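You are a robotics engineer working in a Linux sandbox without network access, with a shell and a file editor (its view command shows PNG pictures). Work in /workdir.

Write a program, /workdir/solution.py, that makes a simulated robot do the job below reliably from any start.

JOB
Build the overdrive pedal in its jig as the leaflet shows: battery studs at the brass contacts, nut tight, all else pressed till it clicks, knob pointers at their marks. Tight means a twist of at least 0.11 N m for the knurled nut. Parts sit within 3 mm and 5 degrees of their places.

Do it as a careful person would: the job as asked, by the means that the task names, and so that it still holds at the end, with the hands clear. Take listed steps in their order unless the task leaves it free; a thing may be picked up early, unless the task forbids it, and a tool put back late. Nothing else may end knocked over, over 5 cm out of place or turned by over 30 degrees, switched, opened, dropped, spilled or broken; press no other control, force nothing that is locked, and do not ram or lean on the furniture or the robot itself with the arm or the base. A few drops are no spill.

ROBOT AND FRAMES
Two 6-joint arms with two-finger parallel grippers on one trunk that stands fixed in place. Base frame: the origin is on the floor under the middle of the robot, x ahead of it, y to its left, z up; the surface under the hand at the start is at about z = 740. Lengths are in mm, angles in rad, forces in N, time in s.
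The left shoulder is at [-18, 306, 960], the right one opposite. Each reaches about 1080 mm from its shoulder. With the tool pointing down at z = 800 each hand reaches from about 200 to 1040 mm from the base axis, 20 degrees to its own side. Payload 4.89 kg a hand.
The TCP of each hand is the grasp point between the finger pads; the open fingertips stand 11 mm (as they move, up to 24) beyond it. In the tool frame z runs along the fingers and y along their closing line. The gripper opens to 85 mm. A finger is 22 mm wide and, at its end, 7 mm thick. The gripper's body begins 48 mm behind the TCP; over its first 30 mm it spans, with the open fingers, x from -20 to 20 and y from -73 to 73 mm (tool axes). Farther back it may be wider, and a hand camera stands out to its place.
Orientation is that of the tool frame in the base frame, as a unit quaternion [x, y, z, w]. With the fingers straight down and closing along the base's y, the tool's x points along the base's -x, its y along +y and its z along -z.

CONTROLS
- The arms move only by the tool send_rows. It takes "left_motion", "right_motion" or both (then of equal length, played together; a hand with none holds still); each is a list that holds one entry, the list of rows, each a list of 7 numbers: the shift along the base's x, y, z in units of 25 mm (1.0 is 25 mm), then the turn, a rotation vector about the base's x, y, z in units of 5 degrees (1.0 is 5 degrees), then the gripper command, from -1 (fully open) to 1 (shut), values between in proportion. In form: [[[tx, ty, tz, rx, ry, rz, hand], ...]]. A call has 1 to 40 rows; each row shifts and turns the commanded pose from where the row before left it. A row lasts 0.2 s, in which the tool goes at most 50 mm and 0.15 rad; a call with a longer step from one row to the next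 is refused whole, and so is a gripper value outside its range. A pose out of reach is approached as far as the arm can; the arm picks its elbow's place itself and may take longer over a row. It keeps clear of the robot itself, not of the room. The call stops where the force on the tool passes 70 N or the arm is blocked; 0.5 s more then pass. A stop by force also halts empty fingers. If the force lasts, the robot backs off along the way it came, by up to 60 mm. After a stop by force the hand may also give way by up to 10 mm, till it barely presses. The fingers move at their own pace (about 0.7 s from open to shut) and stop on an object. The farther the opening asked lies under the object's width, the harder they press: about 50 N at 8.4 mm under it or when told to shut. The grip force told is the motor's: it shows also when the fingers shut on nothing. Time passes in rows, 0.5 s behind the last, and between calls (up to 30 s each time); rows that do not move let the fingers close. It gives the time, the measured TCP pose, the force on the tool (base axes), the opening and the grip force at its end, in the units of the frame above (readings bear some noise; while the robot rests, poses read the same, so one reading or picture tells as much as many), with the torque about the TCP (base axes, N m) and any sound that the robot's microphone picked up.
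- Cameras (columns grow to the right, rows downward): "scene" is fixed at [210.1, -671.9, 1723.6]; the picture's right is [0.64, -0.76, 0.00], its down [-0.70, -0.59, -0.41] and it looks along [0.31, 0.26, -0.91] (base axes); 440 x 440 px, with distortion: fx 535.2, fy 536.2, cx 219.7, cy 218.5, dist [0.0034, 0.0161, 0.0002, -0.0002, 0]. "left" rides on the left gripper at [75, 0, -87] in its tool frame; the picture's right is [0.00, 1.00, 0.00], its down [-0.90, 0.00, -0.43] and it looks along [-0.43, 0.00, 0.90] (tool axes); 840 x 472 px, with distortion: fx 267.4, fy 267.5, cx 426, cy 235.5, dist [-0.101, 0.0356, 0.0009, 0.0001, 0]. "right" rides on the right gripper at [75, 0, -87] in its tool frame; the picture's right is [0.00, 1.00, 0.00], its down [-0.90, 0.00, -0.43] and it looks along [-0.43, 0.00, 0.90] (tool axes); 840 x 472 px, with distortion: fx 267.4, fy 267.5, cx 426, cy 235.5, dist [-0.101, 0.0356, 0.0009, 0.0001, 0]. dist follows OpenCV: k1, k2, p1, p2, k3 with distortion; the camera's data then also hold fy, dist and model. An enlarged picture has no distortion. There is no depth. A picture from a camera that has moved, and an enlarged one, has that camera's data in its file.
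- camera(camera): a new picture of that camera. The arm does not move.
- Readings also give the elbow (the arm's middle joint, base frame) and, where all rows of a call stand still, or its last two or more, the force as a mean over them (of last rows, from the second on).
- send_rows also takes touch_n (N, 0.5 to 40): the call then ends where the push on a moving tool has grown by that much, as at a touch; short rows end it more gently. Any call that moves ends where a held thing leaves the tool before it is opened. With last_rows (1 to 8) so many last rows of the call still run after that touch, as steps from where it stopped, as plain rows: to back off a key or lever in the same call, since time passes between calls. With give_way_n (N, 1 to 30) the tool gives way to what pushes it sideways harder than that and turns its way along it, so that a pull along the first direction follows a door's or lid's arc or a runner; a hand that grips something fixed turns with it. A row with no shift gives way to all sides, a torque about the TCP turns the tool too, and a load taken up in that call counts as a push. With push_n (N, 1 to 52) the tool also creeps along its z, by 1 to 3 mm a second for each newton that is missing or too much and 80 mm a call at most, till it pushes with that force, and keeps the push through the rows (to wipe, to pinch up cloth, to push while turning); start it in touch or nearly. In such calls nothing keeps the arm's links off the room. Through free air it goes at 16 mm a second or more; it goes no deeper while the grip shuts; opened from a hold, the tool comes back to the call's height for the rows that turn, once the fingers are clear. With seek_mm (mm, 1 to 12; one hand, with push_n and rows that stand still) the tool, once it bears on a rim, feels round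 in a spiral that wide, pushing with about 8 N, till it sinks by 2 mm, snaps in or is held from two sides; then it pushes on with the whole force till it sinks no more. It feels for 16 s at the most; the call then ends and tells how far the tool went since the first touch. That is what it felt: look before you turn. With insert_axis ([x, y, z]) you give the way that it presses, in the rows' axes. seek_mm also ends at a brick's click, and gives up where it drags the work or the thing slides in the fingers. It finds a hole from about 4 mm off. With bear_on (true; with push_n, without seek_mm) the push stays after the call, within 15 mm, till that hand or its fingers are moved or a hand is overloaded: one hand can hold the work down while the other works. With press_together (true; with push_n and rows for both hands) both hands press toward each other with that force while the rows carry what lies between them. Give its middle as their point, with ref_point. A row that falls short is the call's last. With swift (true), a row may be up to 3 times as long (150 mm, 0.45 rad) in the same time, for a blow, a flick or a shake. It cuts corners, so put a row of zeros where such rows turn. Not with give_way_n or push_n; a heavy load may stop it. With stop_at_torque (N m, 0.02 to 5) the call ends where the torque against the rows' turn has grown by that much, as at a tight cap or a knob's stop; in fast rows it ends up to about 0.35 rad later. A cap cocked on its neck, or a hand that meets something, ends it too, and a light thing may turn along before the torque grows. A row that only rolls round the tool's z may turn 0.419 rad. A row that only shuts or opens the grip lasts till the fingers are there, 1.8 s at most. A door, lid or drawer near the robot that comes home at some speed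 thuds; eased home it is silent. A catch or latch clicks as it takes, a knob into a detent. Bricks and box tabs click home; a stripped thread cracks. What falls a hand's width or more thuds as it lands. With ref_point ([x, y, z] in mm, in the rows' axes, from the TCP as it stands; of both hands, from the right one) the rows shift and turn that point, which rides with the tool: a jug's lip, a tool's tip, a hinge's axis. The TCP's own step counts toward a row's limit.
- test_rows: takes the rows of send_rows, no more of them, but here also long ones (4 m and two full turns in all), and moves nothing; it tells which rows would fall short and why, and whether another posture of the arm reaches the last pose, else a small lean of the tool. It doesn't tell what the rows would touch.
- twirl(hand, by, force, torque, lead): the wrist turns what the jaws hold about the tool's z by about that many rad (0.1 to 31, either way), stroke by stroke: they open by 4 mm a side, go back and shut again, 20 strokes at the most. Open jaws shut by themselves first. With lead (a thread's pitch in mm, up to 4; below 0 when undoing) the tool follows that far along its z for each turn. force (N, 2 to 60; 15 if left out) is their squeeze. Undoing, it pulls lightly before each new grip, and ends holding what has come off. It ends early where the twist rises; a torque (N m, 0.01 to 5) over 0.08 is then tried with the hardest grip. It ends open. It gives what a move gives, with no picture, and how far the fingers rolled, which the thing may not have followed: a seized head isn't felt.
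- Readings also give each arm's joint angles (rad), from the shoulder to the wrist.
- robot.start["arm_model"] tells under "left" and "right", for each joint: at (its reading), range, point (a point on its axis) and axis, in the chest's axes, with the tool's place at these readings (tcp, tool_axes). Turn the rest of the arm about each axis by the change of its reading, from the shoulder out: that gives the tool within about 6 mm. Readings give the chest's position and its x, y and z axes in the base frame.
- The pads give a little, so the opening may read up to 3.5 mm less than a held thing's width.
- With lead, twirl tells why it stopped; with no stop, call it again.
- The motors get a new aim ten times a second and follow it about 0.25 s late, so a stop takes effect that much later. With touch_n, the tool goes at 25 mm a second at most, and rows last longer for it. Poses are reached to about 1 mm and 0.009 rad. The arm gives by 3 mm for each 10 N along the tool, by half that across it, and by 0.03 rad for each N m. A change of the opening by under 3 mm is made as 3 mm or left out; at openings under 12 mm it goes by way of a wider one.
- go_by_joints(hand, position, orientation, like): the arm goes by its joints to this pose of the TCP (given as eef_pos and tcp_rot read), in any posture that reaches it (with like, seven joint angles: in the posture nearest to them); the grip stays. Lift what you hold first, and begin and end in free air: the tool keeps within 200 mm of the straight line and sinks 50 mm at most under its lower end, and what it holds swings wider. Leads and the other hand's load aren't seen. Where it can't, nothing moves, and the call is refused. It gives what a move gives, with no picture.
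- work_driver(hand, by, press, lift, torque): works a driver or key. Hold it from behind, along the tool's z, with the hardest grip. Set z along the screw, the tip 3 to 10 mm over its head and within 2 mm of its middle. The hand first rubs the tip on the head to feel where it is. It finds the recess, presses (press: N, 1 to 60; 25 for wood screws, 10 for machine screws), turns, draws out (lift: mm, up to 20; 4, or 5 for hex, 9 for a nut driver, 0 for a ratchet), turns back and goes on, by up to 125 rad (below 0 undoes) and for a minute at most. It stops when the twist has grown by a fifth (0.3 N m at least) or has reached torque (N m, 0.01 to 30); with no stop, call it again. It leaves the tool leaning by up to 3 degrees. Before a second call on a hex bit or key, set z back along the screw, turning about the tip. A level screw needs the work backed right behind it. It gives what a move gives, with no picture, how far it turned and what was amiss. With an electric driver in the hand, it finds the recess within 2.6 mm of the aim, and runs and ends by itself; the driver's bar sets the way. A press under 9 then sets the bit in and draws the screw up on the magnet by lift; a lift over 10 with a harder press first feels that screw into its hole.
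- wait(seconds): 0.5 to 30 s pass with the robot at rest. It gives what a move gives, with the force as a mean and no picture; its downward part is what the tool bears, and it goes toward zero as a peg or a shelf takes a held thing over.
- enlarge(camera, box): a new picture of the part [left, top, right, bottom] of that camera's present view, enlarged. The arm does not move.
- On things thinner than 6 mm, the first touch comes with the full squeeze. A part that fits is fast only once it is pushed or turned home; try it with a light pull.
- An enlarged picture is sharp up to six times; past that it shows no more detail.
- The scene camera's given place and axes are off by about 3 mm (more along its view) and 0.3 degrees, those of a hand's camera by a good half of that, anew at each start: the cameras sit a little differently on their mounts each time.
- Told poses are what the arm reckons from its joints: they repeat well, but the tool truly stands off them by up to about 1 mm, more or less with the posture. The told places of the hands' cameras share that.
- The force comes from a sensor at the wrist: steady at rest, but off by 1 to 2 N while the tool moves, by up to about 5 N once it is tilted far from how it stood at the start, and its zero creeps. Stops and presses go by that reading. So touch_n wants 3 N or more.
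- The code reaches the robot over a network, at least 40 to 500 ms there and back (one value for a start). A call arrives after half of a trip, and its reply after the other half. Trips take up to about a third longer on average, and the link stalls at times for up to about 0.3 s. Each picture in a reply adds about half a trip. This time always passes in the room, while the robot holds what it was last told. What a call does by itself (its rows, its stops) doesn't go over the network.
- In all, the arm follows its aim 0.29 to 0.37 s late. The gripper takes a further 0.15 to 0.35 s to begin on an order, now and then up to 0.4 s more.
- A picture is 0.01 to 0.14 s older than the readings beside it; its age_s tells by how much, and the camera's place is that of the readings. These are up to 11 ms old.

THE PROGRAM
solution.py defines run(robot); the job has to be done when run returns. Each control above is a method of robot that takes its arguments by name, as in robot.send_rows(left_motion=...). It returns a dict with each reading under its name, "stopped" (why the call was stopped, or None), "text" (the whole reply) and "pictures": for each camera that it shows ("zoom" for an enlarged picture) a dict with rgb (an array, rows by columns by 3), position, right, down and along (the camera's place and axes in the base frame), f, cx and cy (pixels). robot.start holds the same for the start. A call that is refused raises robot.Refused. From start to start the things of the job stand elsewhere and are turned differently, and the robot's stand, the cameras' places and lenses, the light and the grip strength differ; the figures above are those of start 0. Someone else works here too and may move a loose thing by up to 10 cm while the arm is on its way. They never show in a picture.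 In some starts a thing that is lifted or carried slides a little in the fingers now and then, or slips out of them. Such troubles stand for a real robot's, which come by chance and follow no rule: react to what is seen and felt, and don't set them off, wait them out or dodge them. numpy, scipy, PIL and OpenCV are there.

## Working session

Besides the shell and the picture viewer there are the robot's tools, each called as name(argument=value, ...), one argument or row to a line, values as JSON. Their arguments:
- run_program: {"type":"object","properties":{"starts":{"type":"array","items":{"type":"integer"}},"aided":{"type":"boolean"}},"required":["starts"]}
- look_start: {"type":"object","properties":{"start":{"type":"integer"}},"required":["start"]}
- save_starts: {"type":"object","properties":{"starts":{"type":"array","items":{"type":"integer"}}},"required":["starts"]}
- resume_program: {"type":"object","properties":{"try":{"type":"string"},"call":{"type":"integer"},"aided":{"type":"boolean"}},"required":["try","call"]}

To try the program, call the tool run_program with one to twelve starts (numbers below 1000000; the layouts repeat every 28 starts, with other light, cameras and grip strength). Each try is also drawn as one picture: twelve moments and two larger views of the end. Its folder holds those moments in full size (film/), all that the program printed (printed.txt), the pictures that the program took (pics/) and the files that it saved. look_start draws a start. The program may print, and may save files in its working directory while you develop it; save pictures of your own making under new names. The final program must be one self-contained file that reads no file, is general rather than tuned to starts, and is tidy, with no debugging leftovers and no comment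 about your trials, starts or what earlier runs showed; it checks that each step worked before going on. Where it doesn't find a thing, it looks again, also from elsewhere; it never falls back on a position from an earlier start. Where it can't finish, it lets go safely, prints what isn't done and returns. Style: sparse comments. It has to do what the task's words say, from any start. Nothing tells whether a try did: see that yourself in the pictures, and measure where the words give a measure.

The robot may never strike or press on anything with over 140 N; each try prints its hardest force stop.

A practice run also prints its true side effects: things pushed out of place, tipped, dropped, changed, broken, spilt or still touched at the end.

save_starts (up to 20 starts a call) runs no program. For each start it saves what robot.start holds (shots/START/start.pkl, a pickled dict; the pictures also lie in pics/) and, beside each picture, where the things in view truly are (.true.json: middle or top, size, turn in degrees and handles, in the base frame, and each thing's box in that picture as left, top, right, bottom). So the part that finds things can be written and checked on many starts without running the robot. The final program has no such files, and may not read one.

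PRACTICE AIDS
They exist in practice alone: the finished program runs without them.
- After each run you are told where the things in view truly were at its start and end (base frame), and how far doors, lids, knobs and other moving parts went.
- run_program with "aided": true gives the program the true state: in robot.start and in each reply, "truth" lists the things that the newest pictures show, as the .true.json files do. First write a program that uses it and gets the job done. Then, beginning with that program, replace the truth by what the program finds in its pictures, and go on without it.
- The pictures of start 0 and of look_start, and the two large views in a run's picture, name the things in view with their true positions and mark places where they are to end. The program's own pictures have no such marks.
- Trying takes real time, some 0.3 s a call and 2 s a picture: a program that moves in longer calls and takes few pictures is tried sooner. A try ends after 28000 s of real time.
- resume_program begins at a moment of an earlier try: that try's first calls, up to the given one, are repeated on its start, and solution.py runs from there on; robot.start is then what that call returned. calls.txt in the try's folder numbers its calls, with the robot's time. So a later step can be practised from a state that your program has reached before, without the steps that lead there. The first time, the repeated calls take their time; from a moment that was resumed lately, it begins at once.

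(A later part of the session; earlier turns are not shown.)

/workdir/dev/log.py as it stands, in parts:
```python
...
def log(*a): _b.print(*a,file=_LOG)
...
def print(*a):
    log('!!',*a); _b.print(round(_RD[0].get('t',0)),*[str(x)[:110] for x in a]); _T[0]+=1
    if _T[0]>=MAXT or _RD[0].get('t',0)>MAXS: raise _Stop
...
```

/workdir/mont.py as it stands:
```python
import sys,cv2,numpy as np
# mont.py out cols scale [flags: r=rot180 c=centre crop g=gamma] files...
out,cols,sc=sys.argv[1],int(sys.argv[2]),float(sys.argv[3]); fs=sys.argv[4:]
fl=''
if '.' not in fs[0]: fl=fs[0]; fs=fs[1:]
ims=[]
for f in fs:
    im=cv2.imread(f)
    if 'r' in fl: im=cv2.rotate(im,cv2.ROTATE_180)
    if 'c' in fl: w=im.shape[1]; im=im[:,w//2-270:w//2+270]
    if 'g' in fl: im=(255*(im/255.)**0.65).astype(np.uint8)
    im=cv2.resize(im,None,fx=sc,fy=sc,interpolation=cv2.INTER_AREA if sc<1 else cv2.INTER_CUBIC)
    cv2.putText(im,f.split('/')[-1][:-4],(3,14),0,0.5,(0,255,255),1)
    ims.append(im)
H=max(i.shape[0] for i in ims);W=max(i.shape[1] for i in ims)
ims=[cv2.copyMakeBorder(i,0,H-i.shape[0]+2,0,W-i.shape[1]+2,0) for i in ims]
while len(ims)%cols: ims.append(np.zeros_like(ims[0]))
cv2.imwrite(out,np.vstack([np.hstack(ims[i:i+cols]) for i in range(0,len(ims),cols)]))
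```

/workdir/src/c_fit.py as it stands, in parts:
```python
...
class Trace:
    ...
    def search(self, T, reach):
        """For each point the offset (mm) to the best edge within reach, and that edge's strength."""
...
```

```bash
cd /workdir; for s in 60 65; do echo == $s; awk '/> close_look yellow/{f=1} f' runs/020_start$s/log.txt | grep -v enlarge | cut -c1-190; done
```

```text
== 60
> close_look yellow knob
   #419 t642.4 r send_rows 5  [941.2, -119.2, 861.2] lean 12 q6 -0.08 F [0.3, -0.4, 0.0] M 0.02 w 85.3 
   #421 t644.5 r send_rows 6  [992.6, -312.5, 860.8] lean 12 q6 -0.30 F [0.0, -0.8, 1.1] M 0.01 w 85.3 
      support in close_look: 0.67 of 378 at [955.66, -221.5, 751.38] yaw 162.3 tilt 0.0
      support in close_look: 0.63 of 378 at [955.66, -221.5, 751.38] yaw 162.3 tilt 0.0
< close_look cpu 1.0 True [955.6, -221.6, 759.5] yaw 162.3 tilt 0.0 TRUE [956.0, -222.0, 759.0] yaw 163.0 tilt 0
> to_seat yellow knob
< to_seat cpu 0.0 None
> to_seat yellow knob
< to_seat cpu 0.0 None
> to_mat yellow knob
< to_mat cpu 0.7 11.1 right w 16.3 open 26.8 tool [1.68, -1.48, 28.77] yaw -41.4 tilt 174.0 pick lean 6 -> [690.19, -116.04, 751.28] yaw 132.3 tilt 0.0
> to_mat yellow knob
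< to_mat cpu 2.0 -inf None -> None
> pick yellow knob
   #423 t651.5 r send_rows 12  [954.1, -219.6, 833.8] lean 6 q6 1.12 F [0.6, -0.3, 0.0] M 0.06 w 27.2 
   #424 t652.7 r send_rows 2  [954.6, -220.1, 824.9] lean 6 q6 1.13 F [0.7, -0.6, 0.4] M 0.05 w 27.2 
      support in pick: 0.72 of 183 at [956.02, -221.32, 751.41] yaw 162.3 tilt 0.0
   #426 t655.5 r send_rows 9 {'touch_n': 7} [954.7, -219.8, 780.3] lean 6 q6 1.12 F [-0.3, -0.2, 1.3] M 0.05 w 27.2 
   #427 t656.8 r send_rows 1  [954.7, -219.8, 780.5] lean 6 q6 1.12 F [-0.2, -0.2, 1.8] M 0.05 w 16.4 
   #428 t658.3 r send_rows 4 {'touch_n': 12} [954.8, -220.0, 800.4] lean 6 q6 1.12 F [0.8, -0.9, -0.1] M 0.02 w 16.4 
< pick cpu 0.1 [1.1, -0.0, 29.14] yaw -41.3 tilt 173.9
> put_down
   #429 t659.7 r send_rows 3  [955.1, -219.8, 850.1] lean 6 q6 1.12 F [0.1, 0.0, 0.5] M 0.03 w 16.4 
   #430 t662.0 r send_rows 8  [690.0, -114.0, 850.4] lean 6 q6 1.85 F [0.2, -0.2, 0.4] M 0.06 w 16.4 
   #431 t663.3 r send_rows 3  [690.1, -113.8, 795.9] lean 6 q6 1.85 F [-0.1, -0.3, -0.1] M 0.05 w 16.4 
   #432 t666.2 r send_rows 10 {'touch_n': 4} [690.0, -113.9, 780.8] lean 6 q6 1.84 F [0.3, -0.3, 1.4] M 0.07 w 16.4 stopped in row 10 (right hand): TOUCH
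   #433 t667.6 r send_rows 1  [690.0, -113.9, 780.8] lean 6 q6 1.84 F [0.1, 0.0, 0.9] M 0.07 w 25.2 
   #434 t670.1 r send_rows 9 {'touch_n': 12} [690.7, -113.7, 825.5] lean 6 q6 1.84 F [-0.2, 0.0, 0.6] M 0.05 w 25.2 
< put_down cpu 0.1 [690.0, -116.0, 759.8] yaw 132.6 tilt 0.0
> close_look yellow knob
   #435 t671.3 r send_rows 2  [690.5, -114.0, 833.6] lean 6 q6 1.84 F [0.9, -0.5, 0.3] M 0.03 w 25.2 
   #436 t675.8 r send_rows 19  [778.8, -167.8, 843.7] lean 0 q6 -0.63 F [0.0, -0.6, 0.7] M 0.05 w 85.3 
   #438 t678.0 r send_rows 6  [636.0, -26.5, 844.4] lean 0 q6 -0.38 F [0.4, 0.0, -0.1] M 0.03 w 85.3 
      support in close_look: 0.64 of 382 at [689.66, -116.03, 751.46] yaw 133.3 tilt 0.0
      support in close_look: 0.61 of 382 at [689.66, -116.03, 751.46] yaw 133.3 tilt 0.0
< close_look cpu 1.4 True [689.6, -116.1, 759.6] yaw 133.3 tilt 0.0 TRUE [690.0, -116.0, 759.0] yaw 133.0 tilt 0
> to_seat yellow knob
< to_seat cpu 0.7 right w 16.3 open 26.8 tool [0.0, 0.0, 28.79] yaw 83.5 tilt 180.0 pick lean 0
> pick yellow knob
   #440 t681.6 r send_rows 4  [689.4, -116.7, 831.7] lean 0 q6 -0.39 F [-0.4, -0.3, 0.2] M 0.06 w 27.2 
   #441 t682.8 r send_rows 2  [689.6, -115.3, 825.1] lean 0 q6 -0.39 F [0.2, -0.1, 1.0] M 0.04 w 27.2 
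      support in pick: 0.70 of 191 at [689.79, -116.08, 751.48] yaw 133.3 tilt 0.0
   #443 t685.5 r send_rows 9 {'touch_n': 7} [689.9, -116.3, 780.3] lean 0 q6 -0.38 F [-0.3, -0.5, 0.2] M 0.05 w 27.2 
   #444 t686.8 r send_rows 1  [690.0, -116.3, 780.2] lean 0 q6 -0.38 F [-0.7, -0.3, 0.4] M 0.06 w 16.4 
   #445 t688.3 r send_rows 4 {'touch_n': 12} [689.7, -116.2, 800.9] lean 0 q6 -0.38 F [-0.3, 0.3, 0.5] M 0.03 w 16.4 
< pick cpu 0.1 [0.11, -0.02, 28.72] yaw 83.1 tilt 179.9
> lower
   #446 t689.7 r send_rows 3  [690.0, -116.1, 849.8] lean 0 q6 -0.38 F [-0.1, -0.4, -0.6] M 0.04 w 16.4 
   #447 t695.5 r send_rows 25  [784.1, -22.2, 851.6] lean 0 q6 2.81 F [1.0, -0.2, 0.4] M 0.06 w 16.4 
> sight_held
      support in sight_held: 0.67 of 152 at [784.23, -21.65, 823.32] yaw -44.8 tilt 0.4
      support in sight_held: 0.68 of 152 at [784.03, -21.81, 822.94] yaw -44.7 tilt 0.5
< sight_held cpu 0.1 True [0.83, -0.17, 28.72] yaw 83.4 tilt 179.9 centre [784.7 -21.3 831. ] TRUE [784.0, -22.0, 830.0] yaw -45.0 tilt 0
> sight_plate
      support in sight_plate: 0.57 of 675 at [768.77, -37.47, 752.33] yaw -44.8 tilt 0.2
< sight_plate cpu 0.1 [768.77, -37.47, 752.33] yaw -44.8 tilt 0.2
   #450 t697.1 r send_rows 2  [782.3, -24.0, 850.3] lean 0 q6 2.80 F [0.3, -0.3, 0.2] M 0.04 w 16.0 
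   #451 t698.7 r send_rows 4 {'touch_n': 10} [782.5, -23.8, 831.3] lean 0 q6 2.81 F [0.7, 0.0, -0.1] M 0.06 w 16.0 
   #452 t701.0 r send_rows 8 {'touch_n': 6} [782.8, -24.0, 816.2] lean 0 q6 2.81 F [0.2, -0.9, 1.9] M 0.05 w 16.0 stopped in row 8 (right hand): TOUCH
< lower cpu 0.4 [0.35, 0.31, 1.12] yaw 0.1 tilt 0.2
   #453 t702.5 r send_rows 4 {'push_n': 12} [782.8, -23.8, 816.0] lean 0 q6 2.81 F [0.2, -0.9, 11.4] M 0.05 w 16.0 
   #454 t704.1 r send_rows 4 {'push_n': 22} [782.8, -23.7, 814.9] lean 0 q6 2.81 F [-2.2, -0.1, 21.3] M 0.03 w 16.0 heard: snap
   #455 t705.6 r send_rows 4 {'push_n': 2} [782.5, -23.8, 814.9] lean 0 q6 2.81 F [2.5, -0.8, 1.3] M 0.03 w 16.0 
   #456 t707.0 r send_rows 1  [782.5, -23.8, 814.9] lean 0 q6 2.81 F [0.0, -0.8, 1.3] M 0.04 w 24.8 
   #457 t709.5 r send_rows 9 {'touch_n': 12} [782.0, -24.1, 859.8] lean 0 q6 2.81 F [0.0, 0.3, 0.5] M 0.02 w 24.8 
> sits yellow knob
> sight_plate
      support in sight_plate: 0.57 of 802 at [768.53, -37.83, 752.25] yaw -44.9 tilt 0.1
< sight_plate cpu 0.1 [768.53, -37.83, 752.25] yaw -44.9 tilt 0.1
      support in sits: 0.58 of 191 at [782.76, -23.74, 786.48] yaw -40.8 tilt 0.1
< sits cpu 0.1 True TRUE [783.0, -24.0, 794.0] yaw -27.0 tilt 0
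   #460 t714.0 r send_rows 16 {'touch_n': 12} [781.9, -24.2, 939.9] lean 0 q6 2.81 F [0.7, 0.2, -0.9] M 0.02 w 24.8 
!! the pedal is built
== 65
> close_look yellow knob
   #389 t647.4 r send_rows 19  [574.4, -696.3, 844.5] lean 0 q6 -0.72 F [0.1, 0.6, -0.5] M 0.01 w 85.2 
   #391 t649.6 r send_rows 6  [574.4, -896.6, 844.5] lean 0 q6 -0.94 F [-0.3, 0.2, -0.6] M 0.02 w 85.2 
      support in close_look: 0.70 of 384 at [549.72, -796.87, 751.2] yaw 80.1 tilt 0.0
      support in close_look: 0.66 of 384 at [549.72, -796.87, 751.2] yaw 80.1 tilt 0.0
< close_look cpu 0.9 True [549.6, -796.9, 759.3] yaw 80.1 tilt 0.0 TRUE [550.0, -797.0, 759.0] yaw 80.0 tilt 0
> to_seat yellow knob
< to_seat cpu 0.6 right w 16.3 open 26.8 tool [0.0, 0.0, 28.79] yaw 94.5 tilt 180.0 pick lean 0
> pick yellow knob
   #393 t652.8 r send_rows 4  [550.1, -796.8, 832.6] lean 0 q6 -0.78 F [0.0, -0.1, -0.4] M 0.00 w 26.4 
   #394 t654.0 r send_rows 2  [549.9, -797.0, 825.5] lean 0 q6 -0.78 F [0.1, -0.3, -0.5] M 0.02 w 26.4 
      support in pick: 0.74 of 189 at [549.69, -796.42, 751.22] yaw 80.1 tilt 0.0
   #396 t657.0 r send_rows 10 {'touch_n': 7} [550.3, -796.0, 779.8] lean 0 q6 -0.77 F [0.0, -0.1, -0.3] M 0.03 w 26.4 
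   #397 t658.0 r send_rows 1  [549.8, -796.6, 780.0] lean 0 q6 -0.77 F [-0.1, -0.1, -0.9] M 0.02 w 26.4 
   #398 t659.6 r send_rows 1  [550.0, -796.5, 780.0] lean 0 q6 -0.78 F [-0.4, -0.1, -0.6] M 0.01 w 16.4 
   #399 t661.2 r send_rows 4 {'touch_n': 12} [549.9, -796.4, 799.7] lean 0 q6 -0.78 F [0.0, -0.2, -0.6] M -0.01 w 16.4 
< pick cpu 0.1 [0.37, -0.12, 28.78] yaw 94.5 tilt 179.7
> lower
   #400 t662.6 r send_rows 3  [550.2, -796.4, 850.1] lean 0 q6 -0.78 F [-0.2, -0.3, -1.3] M -0.02 w 16.4 
   #401 t668.2 r send_rows 24  [536.0, -520.3, 851.9] lean 0 q6 2.58 F [0.2, -0.5, -1.0] M 0.01 w 16.4 
> sight_held
      support in sight_held: 0.71 of 152 at [535.62, -520.44, 823.19] yaw -90.5 tilt 0.3
      support in sight_held: 0.72 of 151 at [535.99, -520.4, 823.55] yaw -90.5 tilt 0.7
< sight_held cpu 0.1 True [0.19, 0.18, 28.78] yaw 94.7 tilt 179.7 centre [ 536.3 -520.4  831.2] TRUE [536.0, -520.0, 831.0] yaw -90.0 tilt 1
> sight_plate
      support in sight_plate: 0.58 of 670 at [515.8, -520.68, 752.18] yaw -90.6 tilt 0.4
< sight_plate cpu 0.1 [515.8, -520.68, 752.18] yaw -90.6 tilt 0.4
   #404 t669.9 r send_rows 2  [536.0, -520.1, 849.8] lean 0 q6 2.59 F [-0.3, -0.6, -1.0] M 0.02 w 16.4 
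   #405 t671.5 r send_rows 4 {'touch_n': 10} [535.0, -521.1, 831.3] lean 0 q6 2.58 F [-0.3, -0.4, -0.3] M 0.01 w 16.4 
   #406 t674.2 r send_rows 8 {'touch_n': 6} [535.1, -521.0, 815.7] lean 0 q6 2.57 F [0.2, 0.1, 0.8] M 0.02 w 16.4 stopped in row 8 (right hand): TOUCH
< lower cpu 0.3 [-0.06, -0.17, 0.65] yaw 0.1 tilt 0.3
   #407 t675.9 r send_rows 4 {'push_n': 12} [535.8, -521.3, 815.7] lean 0 q6 2.58 F [-1.4, 1.1, 12.5] M 0.02 w 16.4 
   #408 t677.4 r send_rows 4 {'push_n': 22} [535.6, -521.6, 815.4] lean 1 q6 2.57 F [-1.1, 2.0, 21.8] M 0.01 w 16.4 
   #409 t679.0 r send_rows 4 {'push_n': 32} [535.2, -521.2, 812.3] lean 1 q6 2.57 F [0.3, 1.7, 27.3] M 0.02 w 16.0 heard: snap
   #410 t680.6 r send_rows 4 {'push_n': 2} [535.3, -521.2, 812.1] lean 1 q6 2.57 F [1.9, -1.7, 1.8] M 0.03 w 16.0 
   #411 t682.0 r send_rows 1  [534.6, -520.5, 811.1] lean 1 q6 2.57 F [0.1, -0.1, -0.7] M 0.03 w 24.8 
   #412 t684.6 r send_rows 9 {'touch_n': 12} [534.7, -520.4, 855.8] lean 0 q6 2.57 F [0.0, 0.3, -0.7] M -0.01 w 25.2 
> sits yellow knob
> sight_plate
      support in sight_plate: 0.60 of 789 at [515.88, -520.83, 752.13] yaw -90.6 tilt 0.4
< sight_plate cpu 0.1 [515.88, -520.83, 752.13] yaw -90.6 tilt 0.4
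      support in sits: 0.71 of 191 at [535.81, -521.12, 786.7] yaw -94.8 tilt 0.4
< sits cpu 0.1 True TRUE [536.0, -521.0, 794.0] yaw -95.0 tilt 0
   #415 t689.1 r send_rows 16 {'touch_n': 12} [535.1, -520.7, 936.3] lean 0 q6 2.57 F [-0.1, -0.4, -0.7] M -0.00 w 25.2 
!! the pedal is built
```

```bash
cd /workdir && cat > dev/knobs.py <<'E'
import sys,re,glob
for f in sorted(glob.glob(f'runs/{sys.argv[1]}_start*/log.txt')):
    L=open(f).read().split('\n'); name=None
    for i,l in enumerate(L):
        if l.startswith('> pick'): name=l[7:]
        if name and 'knob' in name:
            if l.startswith('< sight_held'): held=l.split('TRUE')[-1].split('yaw')[1].split()[0] if 'TRUE' in l else ''; grip=l.split('yaw')[1].split()[0]
            if l.startswith('< lower'): low=l.split('cpu')[1][4:]; j=i
            if l.startswith('< sits'):
                F=[re.search(r'q6 (\S+) F (\[.*?\]) M (\S+) w (\S+)',x) for x in L[j:i] if 'send_rows' in x]
                P=[re.search(r'(\[[^\]]*\]) lean',x).group(1) for x in L[j:i] if 'send_rows' in x]
                print(f.split('start')[1][:3],name[:3],'grip',grip,'held',held,'->',l.split('yaw')[-1].split()[0],'seen',L[i-1].split('yaw')[1].split()[0],low,' '.join(m.group(2).replace(' ','') for m in F[-4:-1]))
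E
python3 dev/knobs.py 020; ls runs/020_start60/pics | tail -5
```

```text
56/ red grip 37.2 held -89.0 -> -89.0 seen -88.8  [-0.06, 0.28, 1.58] yaw 0.1 tilt 0.4 [-4.6,2.5,32.1] [1.4,-0.8,2.8] [-0.3,0.4,0.1]
56/ blu grip 39.8 held -90.0 -> -88.0 seen -87.9  [0.38, 0.01, 1.34] yaw 0.1 tilt 0.2 [-3.0,0.2,22.2] [-0.7,0.6,2.7] [-0.3,0.6,0.2]
56/ yel grip -84.7 held -90.0 -> -90.0 seen -90.3  [0.01, -0.2, 1.67] yaw -0.0 tilt 0.2 [-4.0,0.3,20.4] [1.9,-0.6,2.1] [-0.3,0.8,0.0]
58/ red grip -102.8 held -91.0 -> -89.0 seen -89.1  [0.27, -0.1, 1.16] yaw -0.2 tilt 0.3 [-2.4,1.1,32.3] [1.8,-0.5,2.0] [0.0,1.1,0.4]
58/ blu grip -17.5 held -90.0 -> -91.0 seen -90.6  [-0.06, 0.27, 1.49] yaw 0.3 tilt 0.1 [0.8,1.8,9.7] [-0.4,1.8,2.9] [-0.2,0.7,0.3]
58/ yel grip -85.3 held -91.0 -> -89.0 seen -89.2  [-0.23, -0.11, 1.2] yaw 0.1 tilt 0.2 [-1.0,1.1,20.1] [0.5,1.4,3.2] [0.8,0.8,0.0]
59/ red grip 43.3 held -90.0 -> -91.0 seen -91.0  [0.55, 0.38, 1.39] yaw 0.1 tilt 0.6 [-2.2,-1.1,20.7] [0.3,-0.9,3.0] [1.1,-1.0,0.3]
59/ blu grip -26.4 held -91.0 -> -90.0 seen -90.1  [0.11, 0.25, 1.1] yaw -0.0 tilt 0.3 [-1.3,0.1,20.5] [3.3,-0.7,3.1] [0.3,0.0,-0.4]
59/ yel grip 95.3 held -90.0 -> -90.0 seen -89.7  [-0.05, 0.24, 1.07] yaw 0.5 tilt 0.4 [-3.4,0.4,31.4] [3.3,-0.7,2.8] [0.8,0.0,0.4]
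60/ red grip -75.2 held -45.0 -> -45.0 seen -45.6  [0.27, 0.13, 0.87] yaw -0.1 tilt 0.1 [-2.3,-2.1,21.9] [2.5,0.4,1.9] [0.4,-0.1,0.2]
60/ blu grip -145.7 held -45.0 -> -45.0 seen -44.6  [0.23, -0.05, 1.01] yaw 0.2 tilt 0.2 [-3.6,0.2,31.3] [3.3,1.3,3.0] [0.4,-0.5,0.0]
60/ yel grip 83.4 held -45.0 -> -27.0 seen -40.8  [0.35, 0.31, 1.12] yaw 0.1 tilt 0.2 [-2.2,-0.1,21.3] [2.5,-0.8,1.3] [0.0,-0.8,1.3]
61/ red grip 109.5 held -91.0 -> -90.0 seen -90.1  [-0.45, -1.27, 0.92] yaw 0.0 tilt 0.1 [-2.5,3.4,30.1] [2.0,-0.9,3.4] [0.3,0.2,0.6]
61/ blu grip -35.9 held -91.0 -> -91.0 seen -91.2  [-0.35, -0.3, 1.24] yaw 0.3 tilt 0.2 [-2.6,1.1,21.1] [2.4,-0.5,3.4] [0.4,0.2,0.9]
61/ yel grip 88.0 held -91.0 -> -90.0 seen -89.9  [-0.42, -0.18, 2.12] yaw -0.2 tilt 0.2 [-2.1,1.4,20.5] [2.9,-0.5,3.3] [0.7,0.5,0.9]
64/ red grip 44.8 held -90.0 -> -91.0 seen -90.1  [0.13, 0.27, 1.17] yaw -0.1 tilt 0.4 [-3.3,1.8,31.0] [2.2,-2.3,2.1] [0.9,0.2,-0.6]
64/ blu grip -37.0 held -90.0 -> -90.0 seen -89.7  [0.04, 0.01, 1.25] yaw 0.0 tilt 0.4 [-1.3,1.5,11.5] [0.1,0.6,2.5] [0.7,0.7,-0.6]
64/ yel grip -98.2 held -90.0 -> -90.0 seen -89.4  [-0.32, 0.39, 1.41] yaw -0.1 tilt 0.1 [-0.9,1.9,20.0] [0.8,0.3,3.0] [0.7,0.3,-0.6]
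65/ red grip -50.9 held -91.0 -> -91.0 seen -91.3  [-0.02, -0.08, 1.16] yaw -0.1 tilt 0.2 [-0.1,-0.9,8.5] [-0.2,0.1,2.3] [0.1,-0.2,-0.5]
65/ blu grip 143.3 held -90.0 -> -92.0 seen -91.3  [0.07, 0.04, 1.21] yaw -0.0 tilt 0.4 [-1.0,2.9,20.8] [-0.2,-0.1,1.8] [-0.3,0.4,-0.5]
65/ yel grip 94.7 held -90.0 -> -95.0 seen -94.8  [-0.06, -0.17, 0.65] yaw 0.1 tilt 0.3 [0.3,1.7,27.3] [1.9,-1.7,1.8] [0.1,-0.1,-0.7]
67/ red grip 92.5 held -46.0 -> -47.0 seen -47.4  [0.36, 0.09, 1.88] yaw -0.2 tilt 0.0 [-4.2,2.4,29.8] [2.2,0.1,2.7] [-0.3,0.4,0.4]
67/ blu grip -149.8 held -46.0 -> -45.0 seen -45.0  [0.07, -0.35, 1.1] yaw 0.2 tilt 0.2 [-2.4,1.8,20.6] [3.2,0.2,2.1] [0.2,0.2,0.4]
67/ yel grip -93.6 held -46.0 -> -45.0 seen -45.1  [-0.18, 0.34, 0.9] yaw -0.2 tilt 0.2 [-1.2,-2.5,28.7] [1.9,1.2,2.0] [-0.1,-0.6,0.2]
68/ red grip 36.7 held -90.0 -> -89.0 seen -88.5  [0.3, 0.69, 1.25] yaw 0.0 tilt 0.4 [-1.0,-2.3,31.9] [2.9,1.3,2.2] [0.3,0.2,-0.1]
69/ red grip 157.4 held -45.0 -> -46.0 seen -44.5  [0.16, 0.16, 1.13] yaw -0.0 tilt 0.3 [-3.4,-1.7,20.9] [-0.1,0.0,3.4] [0.2,0.1,0.8]
69/ blu grip 139.0 held -44.0 -> -47.0 seen -45.8  [0.14, 0.57, 0.85] yaw 0.3 tilt 0.3 [-2.9,-1.1,21.8] [2.2,1.6,2.7] [-0.1,-0.3,1.3]
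69/ yel grip 96.7 held -45.0 -> -45.0 seen -45.1  [0.52, -0.08, 1.1] yaw 0.1 tilt 0.2 [-2.1,-2.2,31.0] [2.8,-0.4,2.5] [0.5,0.4,0.5]
498_zoom.png
508_zoom.json
508_zoom.png
509_zoom.json
509_zoom.png
```

```bash
cd /workdir && python3 mont.py tmp/m.png 3 1.0 "" runs/020_start60/pics/497_zoom.png runs/020_start60/pics/508_zoom.png runs/020_start60/pics/509_zoom.png; ls runs/020_start60/pics | tail -12; tail -22 runs/020_start60/calls.txt | cut -c1-200
```

```text
488_zoom.json
488_zoom.png
491_zoom.json
491_zoom.png
497_zoom.json
497_zoom.png
498_zoom.json
498_zoom.png
508_zoom.json
508_zoom.png
509_zoom.json
509_zoom.png
439 678.1 s enlarge
440 681.6 s send_rows
441 682.8 s send_rows
442 682.9 s enlarge
443 685.5 s send_rows
444 686.8 s send_rows
445 688.3 s send_rows
446 689.7 s send_rows
447 695.5 s send_rows
448 695.6 s enlarge
449 695.8 s enlarge
450 697.1 s send_rows
451 698.7 s send_rows
452 701.0 s send_rows
453 702.5 s send_rows
454 704.1 s send_rows
455 705.6 s send_rows
456 707.0 s send_rows
457 709.5 s send_rows
458 709.6 s enlarge
459 710.0 s enlarge
460 714.0 s send_rows
```

View /workdir/tmp/m.png

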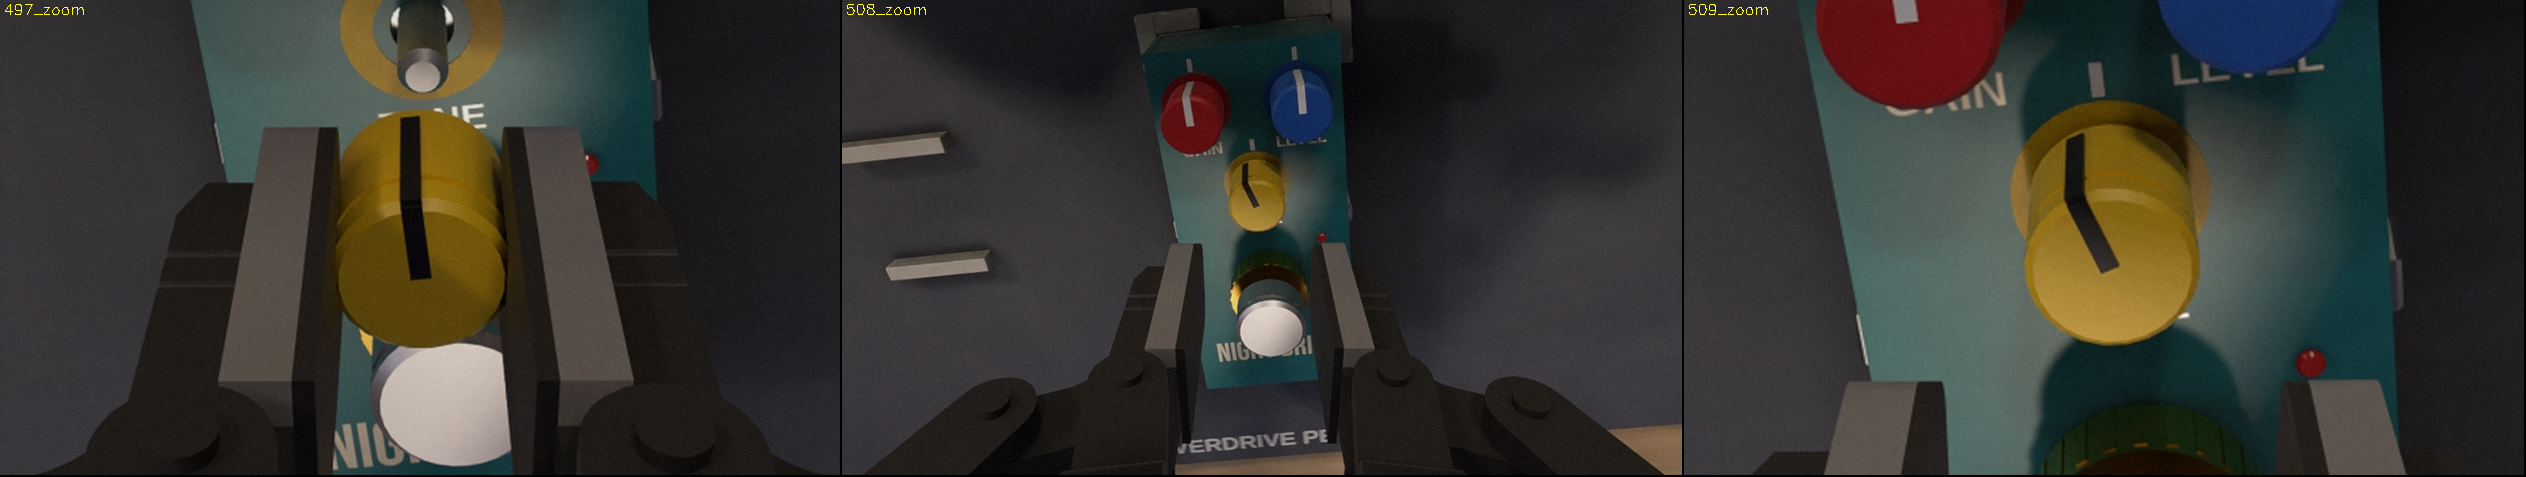

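```bash
cd /workdir && cat > dev/tr.sh <<'E'
#!/bin/bash
# usage: tr.sh run start before after [nth]
grep -v enlarge runs/$1_start$2/log.txt | cut -c1-${W:-200} | grep -B$3 -A$4 -m${5:-9} '^!!' | grep -v 'pedal is built'
E
chmod +x dev/tr.sh; dev/tr.sh 020 56 16 14 1; echo ======; dev/tr.sh 020 64 8 3 1; echo =====;  dev/tr.sh 020 58 22 3 1
```

```text
   #65 t106.3 r send_rows 10 {'touch_n': 7} [388.0, -323.2, 778.3] lean 0 q6 1.41 F [-0.2, 0.3, 0.1] M 0.02 w 30.1 
   #66 t107.8 r send_rows 1  [388.1, -323.2, 778.3] lean 0 q6 1.40 F [-0.5, 0.1, 0.2] M 0.02 w 20.1 
   #67 t109.5 r send_rows 4 {'touch_n': 12} [387.8, -323.0, 798.1] lean 0 q6 1.40 F [-0.5, 0.2, -0.4] M -0.00 w 20.1 
< pick cpu 0.1 [4.87, 0.13, 27.26] yaw 89.7 tilt 179.7
> lower
   #68 t112.7 r send_rows 11 {'touch_n': 10} [387.8, -323.0, 849.1] lean 0 q6 1.40 F [-0.5, 0.1, -0.4] M -0.02 w 20.1 
   #69 t116.3 r send_rows 14  [512.9, -421.0, 848.9] lean 0 q6 2.84 F [-0.2, 0.3, -0.1] M 0.01 w 20.1 
> sight_held
      support in sight_held: 0.65 of 121 at [517.82, -420.96, 821.45] yaw -89.7 tilt 0.3
      support in sight_held: 0.67 of 121 at [517.13, -420.96, 820.58] yaw -89.7 tilt 0.7
< sight_held cpu 0.1 True [4.67, 0.35, 27.26] yaw 89.9 tilt 179.7 centre [ 517.5 -421.3  826.1] TRUE [517.0, -421.0, 826.0] yaw 90.0 tilt 0
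> sight_plate
      support in sight_plate: 0.51 of 573 at [517.13, -420.79, 750.85] yaw -89.9 tilt 0.1
< sight_plate cpu 0.0 [517.13, -420.79, 750.85] yaw -89.9 tilt 0.1
   #72 t118.5 r send_rows 2  [513.1, -420.1, 847.7] lean 0 q6 2.83 F [-0.6, 0.3, -0.3] M 0.02 w 20.1 
   #73 t121.6 r send_rows 10 {'touch_n': 10} [513.6, -420.4, 803.9] lean 0 q6 2.83 F [-0.1, -0.4, 0.3] M 0.03 w 20.1 stopped in row 10 (right hand): TOUCH
!! chip: a move ended early: stopped in row 10 (right hand): the force on the tool changed by as much as was asked; the commanded pose now lies on the row's line, as far along as the tool got
> recover
   #74 t123.1 r send_rows 3 {'touch_n': 12} [513.6, -420.2, 816.9] lean 0 q6 2.83 F [0.1, 0.3, -0.5] M -0.01 w 20.1 
> put_down
   #75 t125.5 r send_rows 7 {'touch_n': 10} [513.6, -420.2, 848.2] lean 0 q6 2.83 F [-0.2, 0.1, -0.5] M 0.00 w 20.1 
   #76 t129.2 r send_rows 14  [496.3, -515.4, 848.7] lean 0 q6 1.00 F [-0.6, 0.5, 0.0] M 0.02 w 20.1 
   #77 t130.7 r send_rows 3  [496.8, -515.5, 794.1] lean 0 q6 1.00 F [-0.2, 0.5, 0.1] M 0.02 w 20.1 
   #78 t133.8 r send_rows 10 {'touch_n': 4} [496.6, -515.5, 778.3] lean 0 q6 0.99 F [-0.2, -0.2, 0.5] M 0.01 w 20.1 stopped in row 10 (right hand): TOUCH
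   #79 t135.3 r send_rows 1  [496.7, -515.5, 778.3] lean 1 q6 0.99 F [-0.3, 0.1, -0.1] M 0.01 w 28.8 
   #80 t138.0 r send_rows 9 {'touch_n': 12} [497.0, -515.4, 823.6] lean 0 q6 0.99 F [-0.9, 0.1, -0.3] M -0.02 w 28.8 
< put_down cpu 0.1 [496.7, -510.7, 755.6] yaw 3.6 tilt 0.0
< recover cpu 0.2 
> refit_jig
   #81 t139.3 r send_rows 2  [496.7, -515.2, 832.0] lean 1 q6 0.99 F [-0.6, 0.0, -0.2] M -0.01 w 28.8 
   #82 t142.8 r send_rows 13  [428.6, -420.4, 1076.6] lean 10 q6 -0.42 F [-0.3, 0.0, -0.3] M -0.01 w 85.2 
======
      support in sight_held: 0.59 of 134 at [517.79, -521.99, 821.86] yaw -89.7 tilt 0.3
      support in sight_held: 0.60 of 134 at [518.47, -521.97, 821.08] yaw -89.8 tilt 0.8
< sight_held cpu 0.1 True [-6.35, -0.6, 26.96] yaw -89.9 tilt 179.6 centre [ 518.1 -521.4  826. ] TRUE [518.0, -521.0, 826.0] yaw 90.0 tilt 0
> sight_plate
      support in sight_plate: 0.54 of 523 at [517.07, -520.63, 750.92] yaw -89.8 tilt 0.2
< sight_plate cpu 0.0 [517.07, -520.63, 750.92] yaw -89.8 tilt 0.2
   #72 t114.2 r send_rows 2  [511.9, -520.3, 848.4] lean 1 q6 -0.53 F [0.7, -0.6, -0.6] M 0.01 w 20.1 
   #73 t117.1 r send_rows 10 {'touch_n': 10} [511.2, -520.2, 805.1] lean 1 q6 -0.52 F [0.8, 0.0, 2.3] M 0.01 w 20.1 stopped in row 10 (right hand): TOUCH
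!! chip: a move ended early: stopped in row 10 (right hand): the force on the tool changed by as much as was asked; the commanded pose now lies on the row's line, as far along as the tool got
> recover
   #74 t118.5 r send_rows 3 {'touch_n': 12} [511.3, -520.3, 818.2] lean 1 q6 -0.52 F [0.5, -0.2, -0.4] M 0.01 w 20.1 
> put_down
=====
   #24 t44.2 r send_rows 10  [569.4, -386.7, 904.7] lean 0 q6 -0.20 F [0.1, 0.0, 0.6] M -0.00 w 85.2 
   #26 t46.5 r send_rows 6  [569.0, -186.6, 903.9] lean 0 q6 0.19 F [1.0, 0.3, 0.8] M -0.00 w 85.2 
      support in close_look: 0.52 of 1047 at [554.49, -275.32, 758.81] yaw 143.4 tilt 9.0
      support in close_look: 0.47 of 1047 at [554.49, -275.32, 758.81] yaw 143.4 tilt 9.0
< close_look cpu 0.9 True [542.7, -286.7, 779.8] yaw 143.4 tilt 9.0 TRUE [543.0, -288.0, 779.0] yaw 143.0 tilt 9
> to_seat board
< to_seat cpu 0.4 right w 18 open 28.5 tool [0.0, -17.5, 32.76] yaw -90.0 tilt 180.0 pick lean 9
> pick board
   #28 t52.4 r send_rows 18  [555.6, -258.3, 839.0] lean 9 q6 2.26 F [0.4, 1.3, 0.4] M -0.00 w 28.8 
   #29 t53.6 r send_rows 2  [554.9, -257.9, 837.5] lean 9 q6 2.26 F [0.8, 0.5, 1.1] M 0.01 w 28.8 
      support in pick: 0.53 of 357 at [554.81, -275.85, 758.81] yaw 143.4 tilt 9.0
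   #31 t56.6 r send_rows 10 {'touch_n': 7} [560.3, -261.8, 792.7] lean 9 q6 2.25 F [0.6, 1.5, 1.1] M 0.00 w 28.8 
   #32 t58.2 r send_rows 1  [560.2, -261.8, 792.8] lean 9 q6 2.25 F [0.8, 0.9, 1.4] M -0.00 w 18.0 
   #33 t59.8 r send_rows 4 {'touch_n': 12} [558.2, -260.3, 812.5] lean 9 q6 2.26 F [0.6, 0.7, 0.1] M -0.02 w 18.0 
< pick cpu 0.1 [-17.62, -0.17, 32.74] yaw -89.9 tilt 179.8
> lower
   #34 t61.3 r send_rows 3  [558.0, -260.4, 860.8] lean 9 q6 2.26 F [0.4, 0.9, -1.1] M -0.00 w 18.0 
   #35 t65.8 r send_rows 19  [549.2, -355.6, 854.8] lean 0 q6 -0.15 F [-0.4, 1.9, 0.0] M -0.00 w 18.0 
> sight_held
      support in sight_held: 0.37 of 117 at [565.98, -355.52, 821.9] yaw -89.7 tilt 0.1
      support in sight_held: 0.51 of 109 at [564.41, -355.36, 819.61] yaw -90.0 tilt 8.9
< sight_held cpu 0.1 False [-15.42, 0.2, 35.03] yaw -90.0 tilt 171.1 centre [ 582.1 -355.3  839.8] TRUE [582.0, -356.0, 841.0] yaw -90.0 tilt 4
!! board: it has slipped in the fingers
> recover
   #37 t67.8 r send_rows 4 {'touch_n': 12} [549.5, -355.6, 872.1] lean 0 q6 -0.14 F [0.6, 0.5, -0.6] M -0.01 w 18.0 
> put_down
```

```bash
cd /workdir && W=170 dev/tr.sh 020 59 36 2 1; echo ======; W=170 dev/tr.sh 020 61 22 6 1
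```

```text
   #89 t126.4 r send_rows 6  [534.6, -33.7, 856.2] lean 0 q6 0.46 F [0.6, -0.2, 0.5] M 0.00 w 85.1 
      support in close_look: 0.64 of 297 at [508.55, -132.95, 750.79] yaw 27.9 tilt 0.0
      support in close_look: 0.58 of 297 at [508.55, -132.95, 750.79] yaw 27.9 tilt 0.0
< close_look cpu 0.6 True [508.5, -133.0, 759.2] yaw 27.9 tilt 0.0 TRUE [509.0, -133.0, 759.0] yaw 28.0 tilt 0
> to_seat battery
< to_seat cpu 0.7 right w 46 open 56.5 tool [1.0, 0.0, 32.35] yaw 90.0 tilt 180.0 pick lean 0
> pick battery
   #91 t130.4 r send_rows 10  [509.6, -133.2, 831.9] lean 0 q6 1.40 F [-0.1, 0.7, 0.7] M -0.00 w 56.2 
   #92 t131.5 r send_rows 2  [509.6, -132.1, 828.8] lean 0 q6 1.40 F [0.9, 0.4, 1.6] M -0.00 w 56.2 
      support in pick: 0.64 of 138 at [508.54, -133.18, 750.84] yaw 27.9 tilt 0.0
   #94 t134.4 r send_rows 10 {'touch_n': 7} [509.4, -133.1, 782.8] lean 0 q6 1.40 F [-0.2, -0.2, 0.7] M 0.01 w 56.2 
   #95 t136.3 r send_rows 1  [509.4, -133.1, 782.9] lean 0 q6 1.40 F [0.3, -0.3, 1.1] M 0.00 w 45.9 
   #96 t137.8 r send_rows 4 {'touch_n': 12} [509.5, -132.8, 802.8] lean 0 q6 1.40 F [0.8, -0.9, -0.3] M 0.00 w 45.9 
< pick cpu 0.1 [0.28, -0.95, 32.07] yaw 89.9 tilt 179.9
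> lower
   #97 t139.3 r send_rows 3  [509.1, -133.0, 852.9] lean 0 q6 1.40 F [0.7, 0.1, -1.0] M -0.01 w 45.9 
   #98 t143.4 r send_rows 17  [472.5, -421.0, 853.0] lean 0 q6 2.81 F [0.9, -0.3, -0.5] M -0.01 w 45.9 
> sight_held
      support in sight_held: 0.68 of 138 at [472.07, -420.15, 821.0] yaw -89.7 tilt 0.2
      support in sight_held: 0.71 of 138 at [472.52, -420.13, 821.4] yaw -89.8 tilt 2.0
< sight_held cpu 0.1 True [0.01, -0.57, 32.06] yaw 89.9 tilt 179.9 centre [ 472.6 -420.5  829.3] TRUE [473.0, -421.0, 830.0] yaw -90.0 tilt 0
> sight_plate
      support in sight_plate: 0.61 of 692 at [515.59, -421.05, 750.73] yaw -90.0 tilt 0.1
< sight_plate cpu 0.1 [515.59, -421.05, 750.73] yaw -90.0 tilt 0.1
   #101 t144.9 r send_rows 2  [472.5, -420.9, 852.8] lean 0 q6 2.81 F [0.9, -0.4, 0.4] M -0.01 w 45.9 
   #102 t147.8 r send_rows 11 {'touch_n': 10} [472.5, -420.9, 801.0] lean 0 q6 2.81 F [0.5, -0.3, 0.3] M 0.01 w 45.9 
   #103 t148.7 r send_rows 1  [471.5, -421.0, 800.8] lean 0 q6 2.81 F [0.3, -1.1, 0.1] M -0.00 w 45.9 
   #104 t150.9 r send_rows 7 {'touch_n': 6} [471.3, -420.8, 789.8] lean 0 q6 2.81 F [0.8, 0.0, 1.9] M 0.01 w 45.9 stopped in row 7 (right hand): TOUCH
   #105 t152.4 r send_rows 4 {'push_n': 8} [471.3, -420.7, 789.5] lean 0 q6 2.81 F [-0.8, 1.1, 8.4] M -0.02 w 45.9 
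   #106 t157.8 r send_rows 3 {'push_n': 10, 'seek_mm': 2.5} [474.2, -421.3, 789.6] lean 0 q6 2.81 F [-0.3, -0.5, 1.3] M 0.02 w 45.9 the right tool went since the first to
   #107 t159.0 r send_rows 2 {'touch_n': 6} [474.1, -421.3, 789.6] lean 0 q6 2.81 F [0.2, -0.9, 0.2] M -0.01 w 45.9 stopped in row 2 (right hand): TOUCH
   #108 t160.5 r send_rows 4 {'push_n': 8} [474.1, -421.4, 789.5] lean 0 q6 2.81 F [-1.0, -0.5, 5.7] M -0.01 w 45.9 
   #109 t166.2 r send_rows 3 {'push_n': 10, 'seek_mm': 2.5} [471.2, -422.1, 789.5] lean 1 q6 2.80 F [0.7, -0.3, 0.7] M -0.01 w 45.9 the right tool went since the first to
   #110 t167.4 r send_rows 2 {'touch_n': 6} [471.2, -422.2, 789.6] lean 1 q6 2.80 F [0.3, 0.2, 1.2] M -0.02 w 45.9 stopped in row 2 (right hand): TOUCH
   #111 t168.9 r send_rows 4 {'push_n': 8} [471.2, -422.1, 789.3] lean 1 q6 2.80 F [-0.5, 0.2, 5.6] M -0.03 w 45.9 
   #112 t175.3 r send_rows 3 {'push_n': 10, 'seek_mm': 2.5} [471.9, -419.8, 789.4] lean 1 q6 2.81 F [-0.1, -0.2, 1.3] M -0.00 w 45.9 the right tool went since the first t
!! battery: it does not go down to its seat
> recover
   #113 t177.0 r send_rows 5 {'touch_n': 12} [471.9, -419.0, 810.6] lean 1 q6 2.82 F [-0.2, -0.2, -0.1] M -0.00 w 45.9 
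======
      support in sits: 0.72 of 234 at [516.17, -471.38, 756.42] yaw -90.5 tilt 0.1
< sits cpu 0.1 True TRUE [517.0, -471.0, 770.0] yaw -90.0 tilt 0
> close_look nut
   #151 t272.6 r send_rows 5  [394.2, -560.2, 834.3] lean 0 q6 -0.78 F [0.4, 1.0, 0.4] M 0.02 w 84.7 
   #153 t275.2 r send_rows 6  [395.8, -761.4, 834.5] lean 0 q6 -1.08 F [0.2, 0.9, 0.0] M 0.02 w 84.7 
      support in close_look: 0.67 of 293 at [370.31, -662.24, 747.89] yaw 92.5 tilt 42.3
      support in close_look: 0.62 of 293 at [370.31, -662.24, 747.89] yaw 92.5 tilt 42.3
< close_look cpu 0.5 True [367.3, -662.2, 751.2] yaw 92.5 tilt 42.3 TRUE [367.0, -662.0, 752.0] yaw 22.0 tilt 43
> to_seat nut
< to_seat cpu 0.0 None
> to_seat nut
< to_seat cpu 0.0 None
> to_mat nut
< to_mat cpu 0.6 9.4 right w 25 open 31.5 tool [-0.59, -9.45, 23.12] yaw 86.4 tilt 132.0 pick lean 6 -> [409.62, -471.06, 756.52] yaw 93.1 tilt 25.7
> to_mat nut
< to_mat cpu 1.2 -inf None -> None
> pick nut
   #155 t279.6 r send_rows 4  [362.0, -662.0, 832.7] lean 6 q6 -0.97 F [0.1, 0.1, 0.7] M 0.01 w 31.2 
   #156 t281.0 r send_rows 2  [362.1, -662.1, 816.6] lean 6 q6 -0.96 F [0.0, 0.5, 1.0] M 0.03 w 31.2 
      support in pick: 0.79 of 128 at [370.79, -662.07, 747.91] yaw 92.5 tilt 42.3
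   #158 t284.3 r send_rows 10 {'touch_n': 7} [361.9, -662.3, 771.8] lean 6 q6 -0.97 F [0.2, 0.8, 0.9] M 0.03 w 31.2 
   #159 t285.8 r send_rows 1  [361.9, -662.3, 771.8] lean 6 q6 -0.97 F [-0.1, 0.9, 0.9] M 0.03 w 0.0 
!! nut: the grasp missed
> recover
   #160 t287.6 r send_rows 1  [361.9, -662.3, 771.8] lean 6 q6 -0.97 F [0.0, 0.8, 1.1] M 0.03 w 31.9 
   #161 t289.7 r send_rows 6 {'touch_n': 12} [362.5, -662.2, 801.3] lean 6 q6 -0.97 F [0.1, 0.2, 0.4] M 0.01 w 31.9 
< recover cpu 0.0 
> refit_jig
   #162 t292.1 r send_rows 7 {'touch_n': 10} [362.2, -661.6, 832.7] lean 6 q6 -0.97 F [0.1, 0.4, -0.2] M 0.02 w 31.9 
```

```bash
cd /workdir && for s in 56 58 59 60 61 62 64 65 67 68 69; do awk -v s=$s '/^> pick/{n=$3} n=="chip" && /^< sight_held/{h=$6" "$7" "$8" "$10} n=="chip" && /^< lower/{l=$5" "$6" "$7; f=1; o=""} f && /push_n/{match($0,/\[[^\]]*\] lean/); split(substr($0,RSTART,RLENGTH),a,","); match($0,/F \[[^\]]*\]/); o=o" z"a[3]" "substr($0,RSTART,RLENGTH)($0~/snap/?" SNAP":"")} f && /^> sits/{gsub(/ lean|\]/,"",o); print s,h,"|",l,o; f=0}' runs/020_start$s/log.txt; done | cut -c1-260
```

```text
56 [2.14, 0.27, 27.53] -90.2 | [-0.03, -0.09, 2.28]  z 797.0 F [-0.5, 0.1, 10.5 z 796.8 F [-3.5, 0.1, 23.2 z 795.6 F [-3.7, -0.5, 30.6 SNAP z 795.7 F [1.9, -0.7, 2.6
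58 [-5.02, 0.43, 27.13] -89.9 | [-0.23, 0.09, 2.23]  z 796.4 F [-0.6, 0.5, 12.8 z 796.2 F [-2.3, 0.8, 23.0 z 795.2 F [-3.1, 0.9, 32.5 SNAP z 795.4 F [2.5, 0.1, 3.0
59 [-4.27, 0.51, 26.73] 90.2 | [-0.09, 0.64, 2.1]  z 795.7 F [-2.1, 0.3, 13.9 z 795.6 F [-2.2, 0.3, 20.9 z 794.2 F [-4.4, 1.0, 32.1 SNAP z 794.3 F [3.5, -0.2, 3.7
60 [-3.36, -0.17, 27.1] 89.9 | [-0.58, 0.03, 2.45]  z 796.7 F [-2.1, -1.2, 12.4 z 796.4 F [-2.4, -1.5, 21.5 z 795.6 F [-2.8, -2.7, 30.2 SNAP z 795.7 F [2.7, 0.1, 3.2
61 [-3.73, -0.5, 26.86] 90.1 | [-0.54, -0.2, 2.29]  z 795.9 F [0.0, 0.0, 10.5 z 795.7 F [-1.6, 2.4, 23.2 z 794.6 F [-4.9, 0.9, 31.3 SNAP z 794.7 F [2.2, -0.8, 2.6
62 [-4.46, -0.13, 27.04] -90.4 | [-0.78, -0.24, 1.12]  z 795.2 F [-0.8, 1.9, 12.5 z 794.7 F [-1.1, 1.6, 21.8 z 793.8 F [-3.5, 1.8, 30.4 SNAP z 793.9 F [1.7, -1.2, 1.6
64 [-4.05, 0.43, 27.54] -90.1 | [0.14, 0.3, 2.01]  z 796.7 F [-1.7, 0.0, 12.9 z 796.6 F [-1.1, 0.4, 20.4 z 795.6 F [-1.8, 4.5, 30.8 SNAP z 795.7 F [3.4, -0.7, 2.6
65 [-4.5, 0.14, 26.99] 90.2 | [-0.11, 0.05, 2.09]  z 796.1 F [0.0, 0.1, 12.8 z 795.2 F [-0.5, 2.7, 20.0 SNAP z 795.3 F [-0.4, -0.1, 3.6
67 [4.39, 0.36, 27.29] -90.2 | [-0.5, 0.03, 2.04]  z 796.1 F [-0.2, 0.2, 11.7 z 795.9 F [-2.7, -0.5, 21.0 z 794.3 F [-4.0, 1.9, 30.0 SNAP z 794.5 F [2.1, -0.4, 2.2
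68 [-4.03, 0.14, 27.1] 90.2 | [-0.1, 0.0, 2.34]  z 795.5 F [0.4, -0.6, 10.8 SNAP z 795.6 F [0.4, -0.3, 2.0
69 [-4.13, 0.47, 27.1] -90.2 | [0.31, 0.36, 1.94]  z 796.3 F [-0.3, 0.4, 11.4 z 795.5 F [-3.5, -1.2, 20.8 SNAP z 795.6 F [2.1, 1.5, 2.6
```

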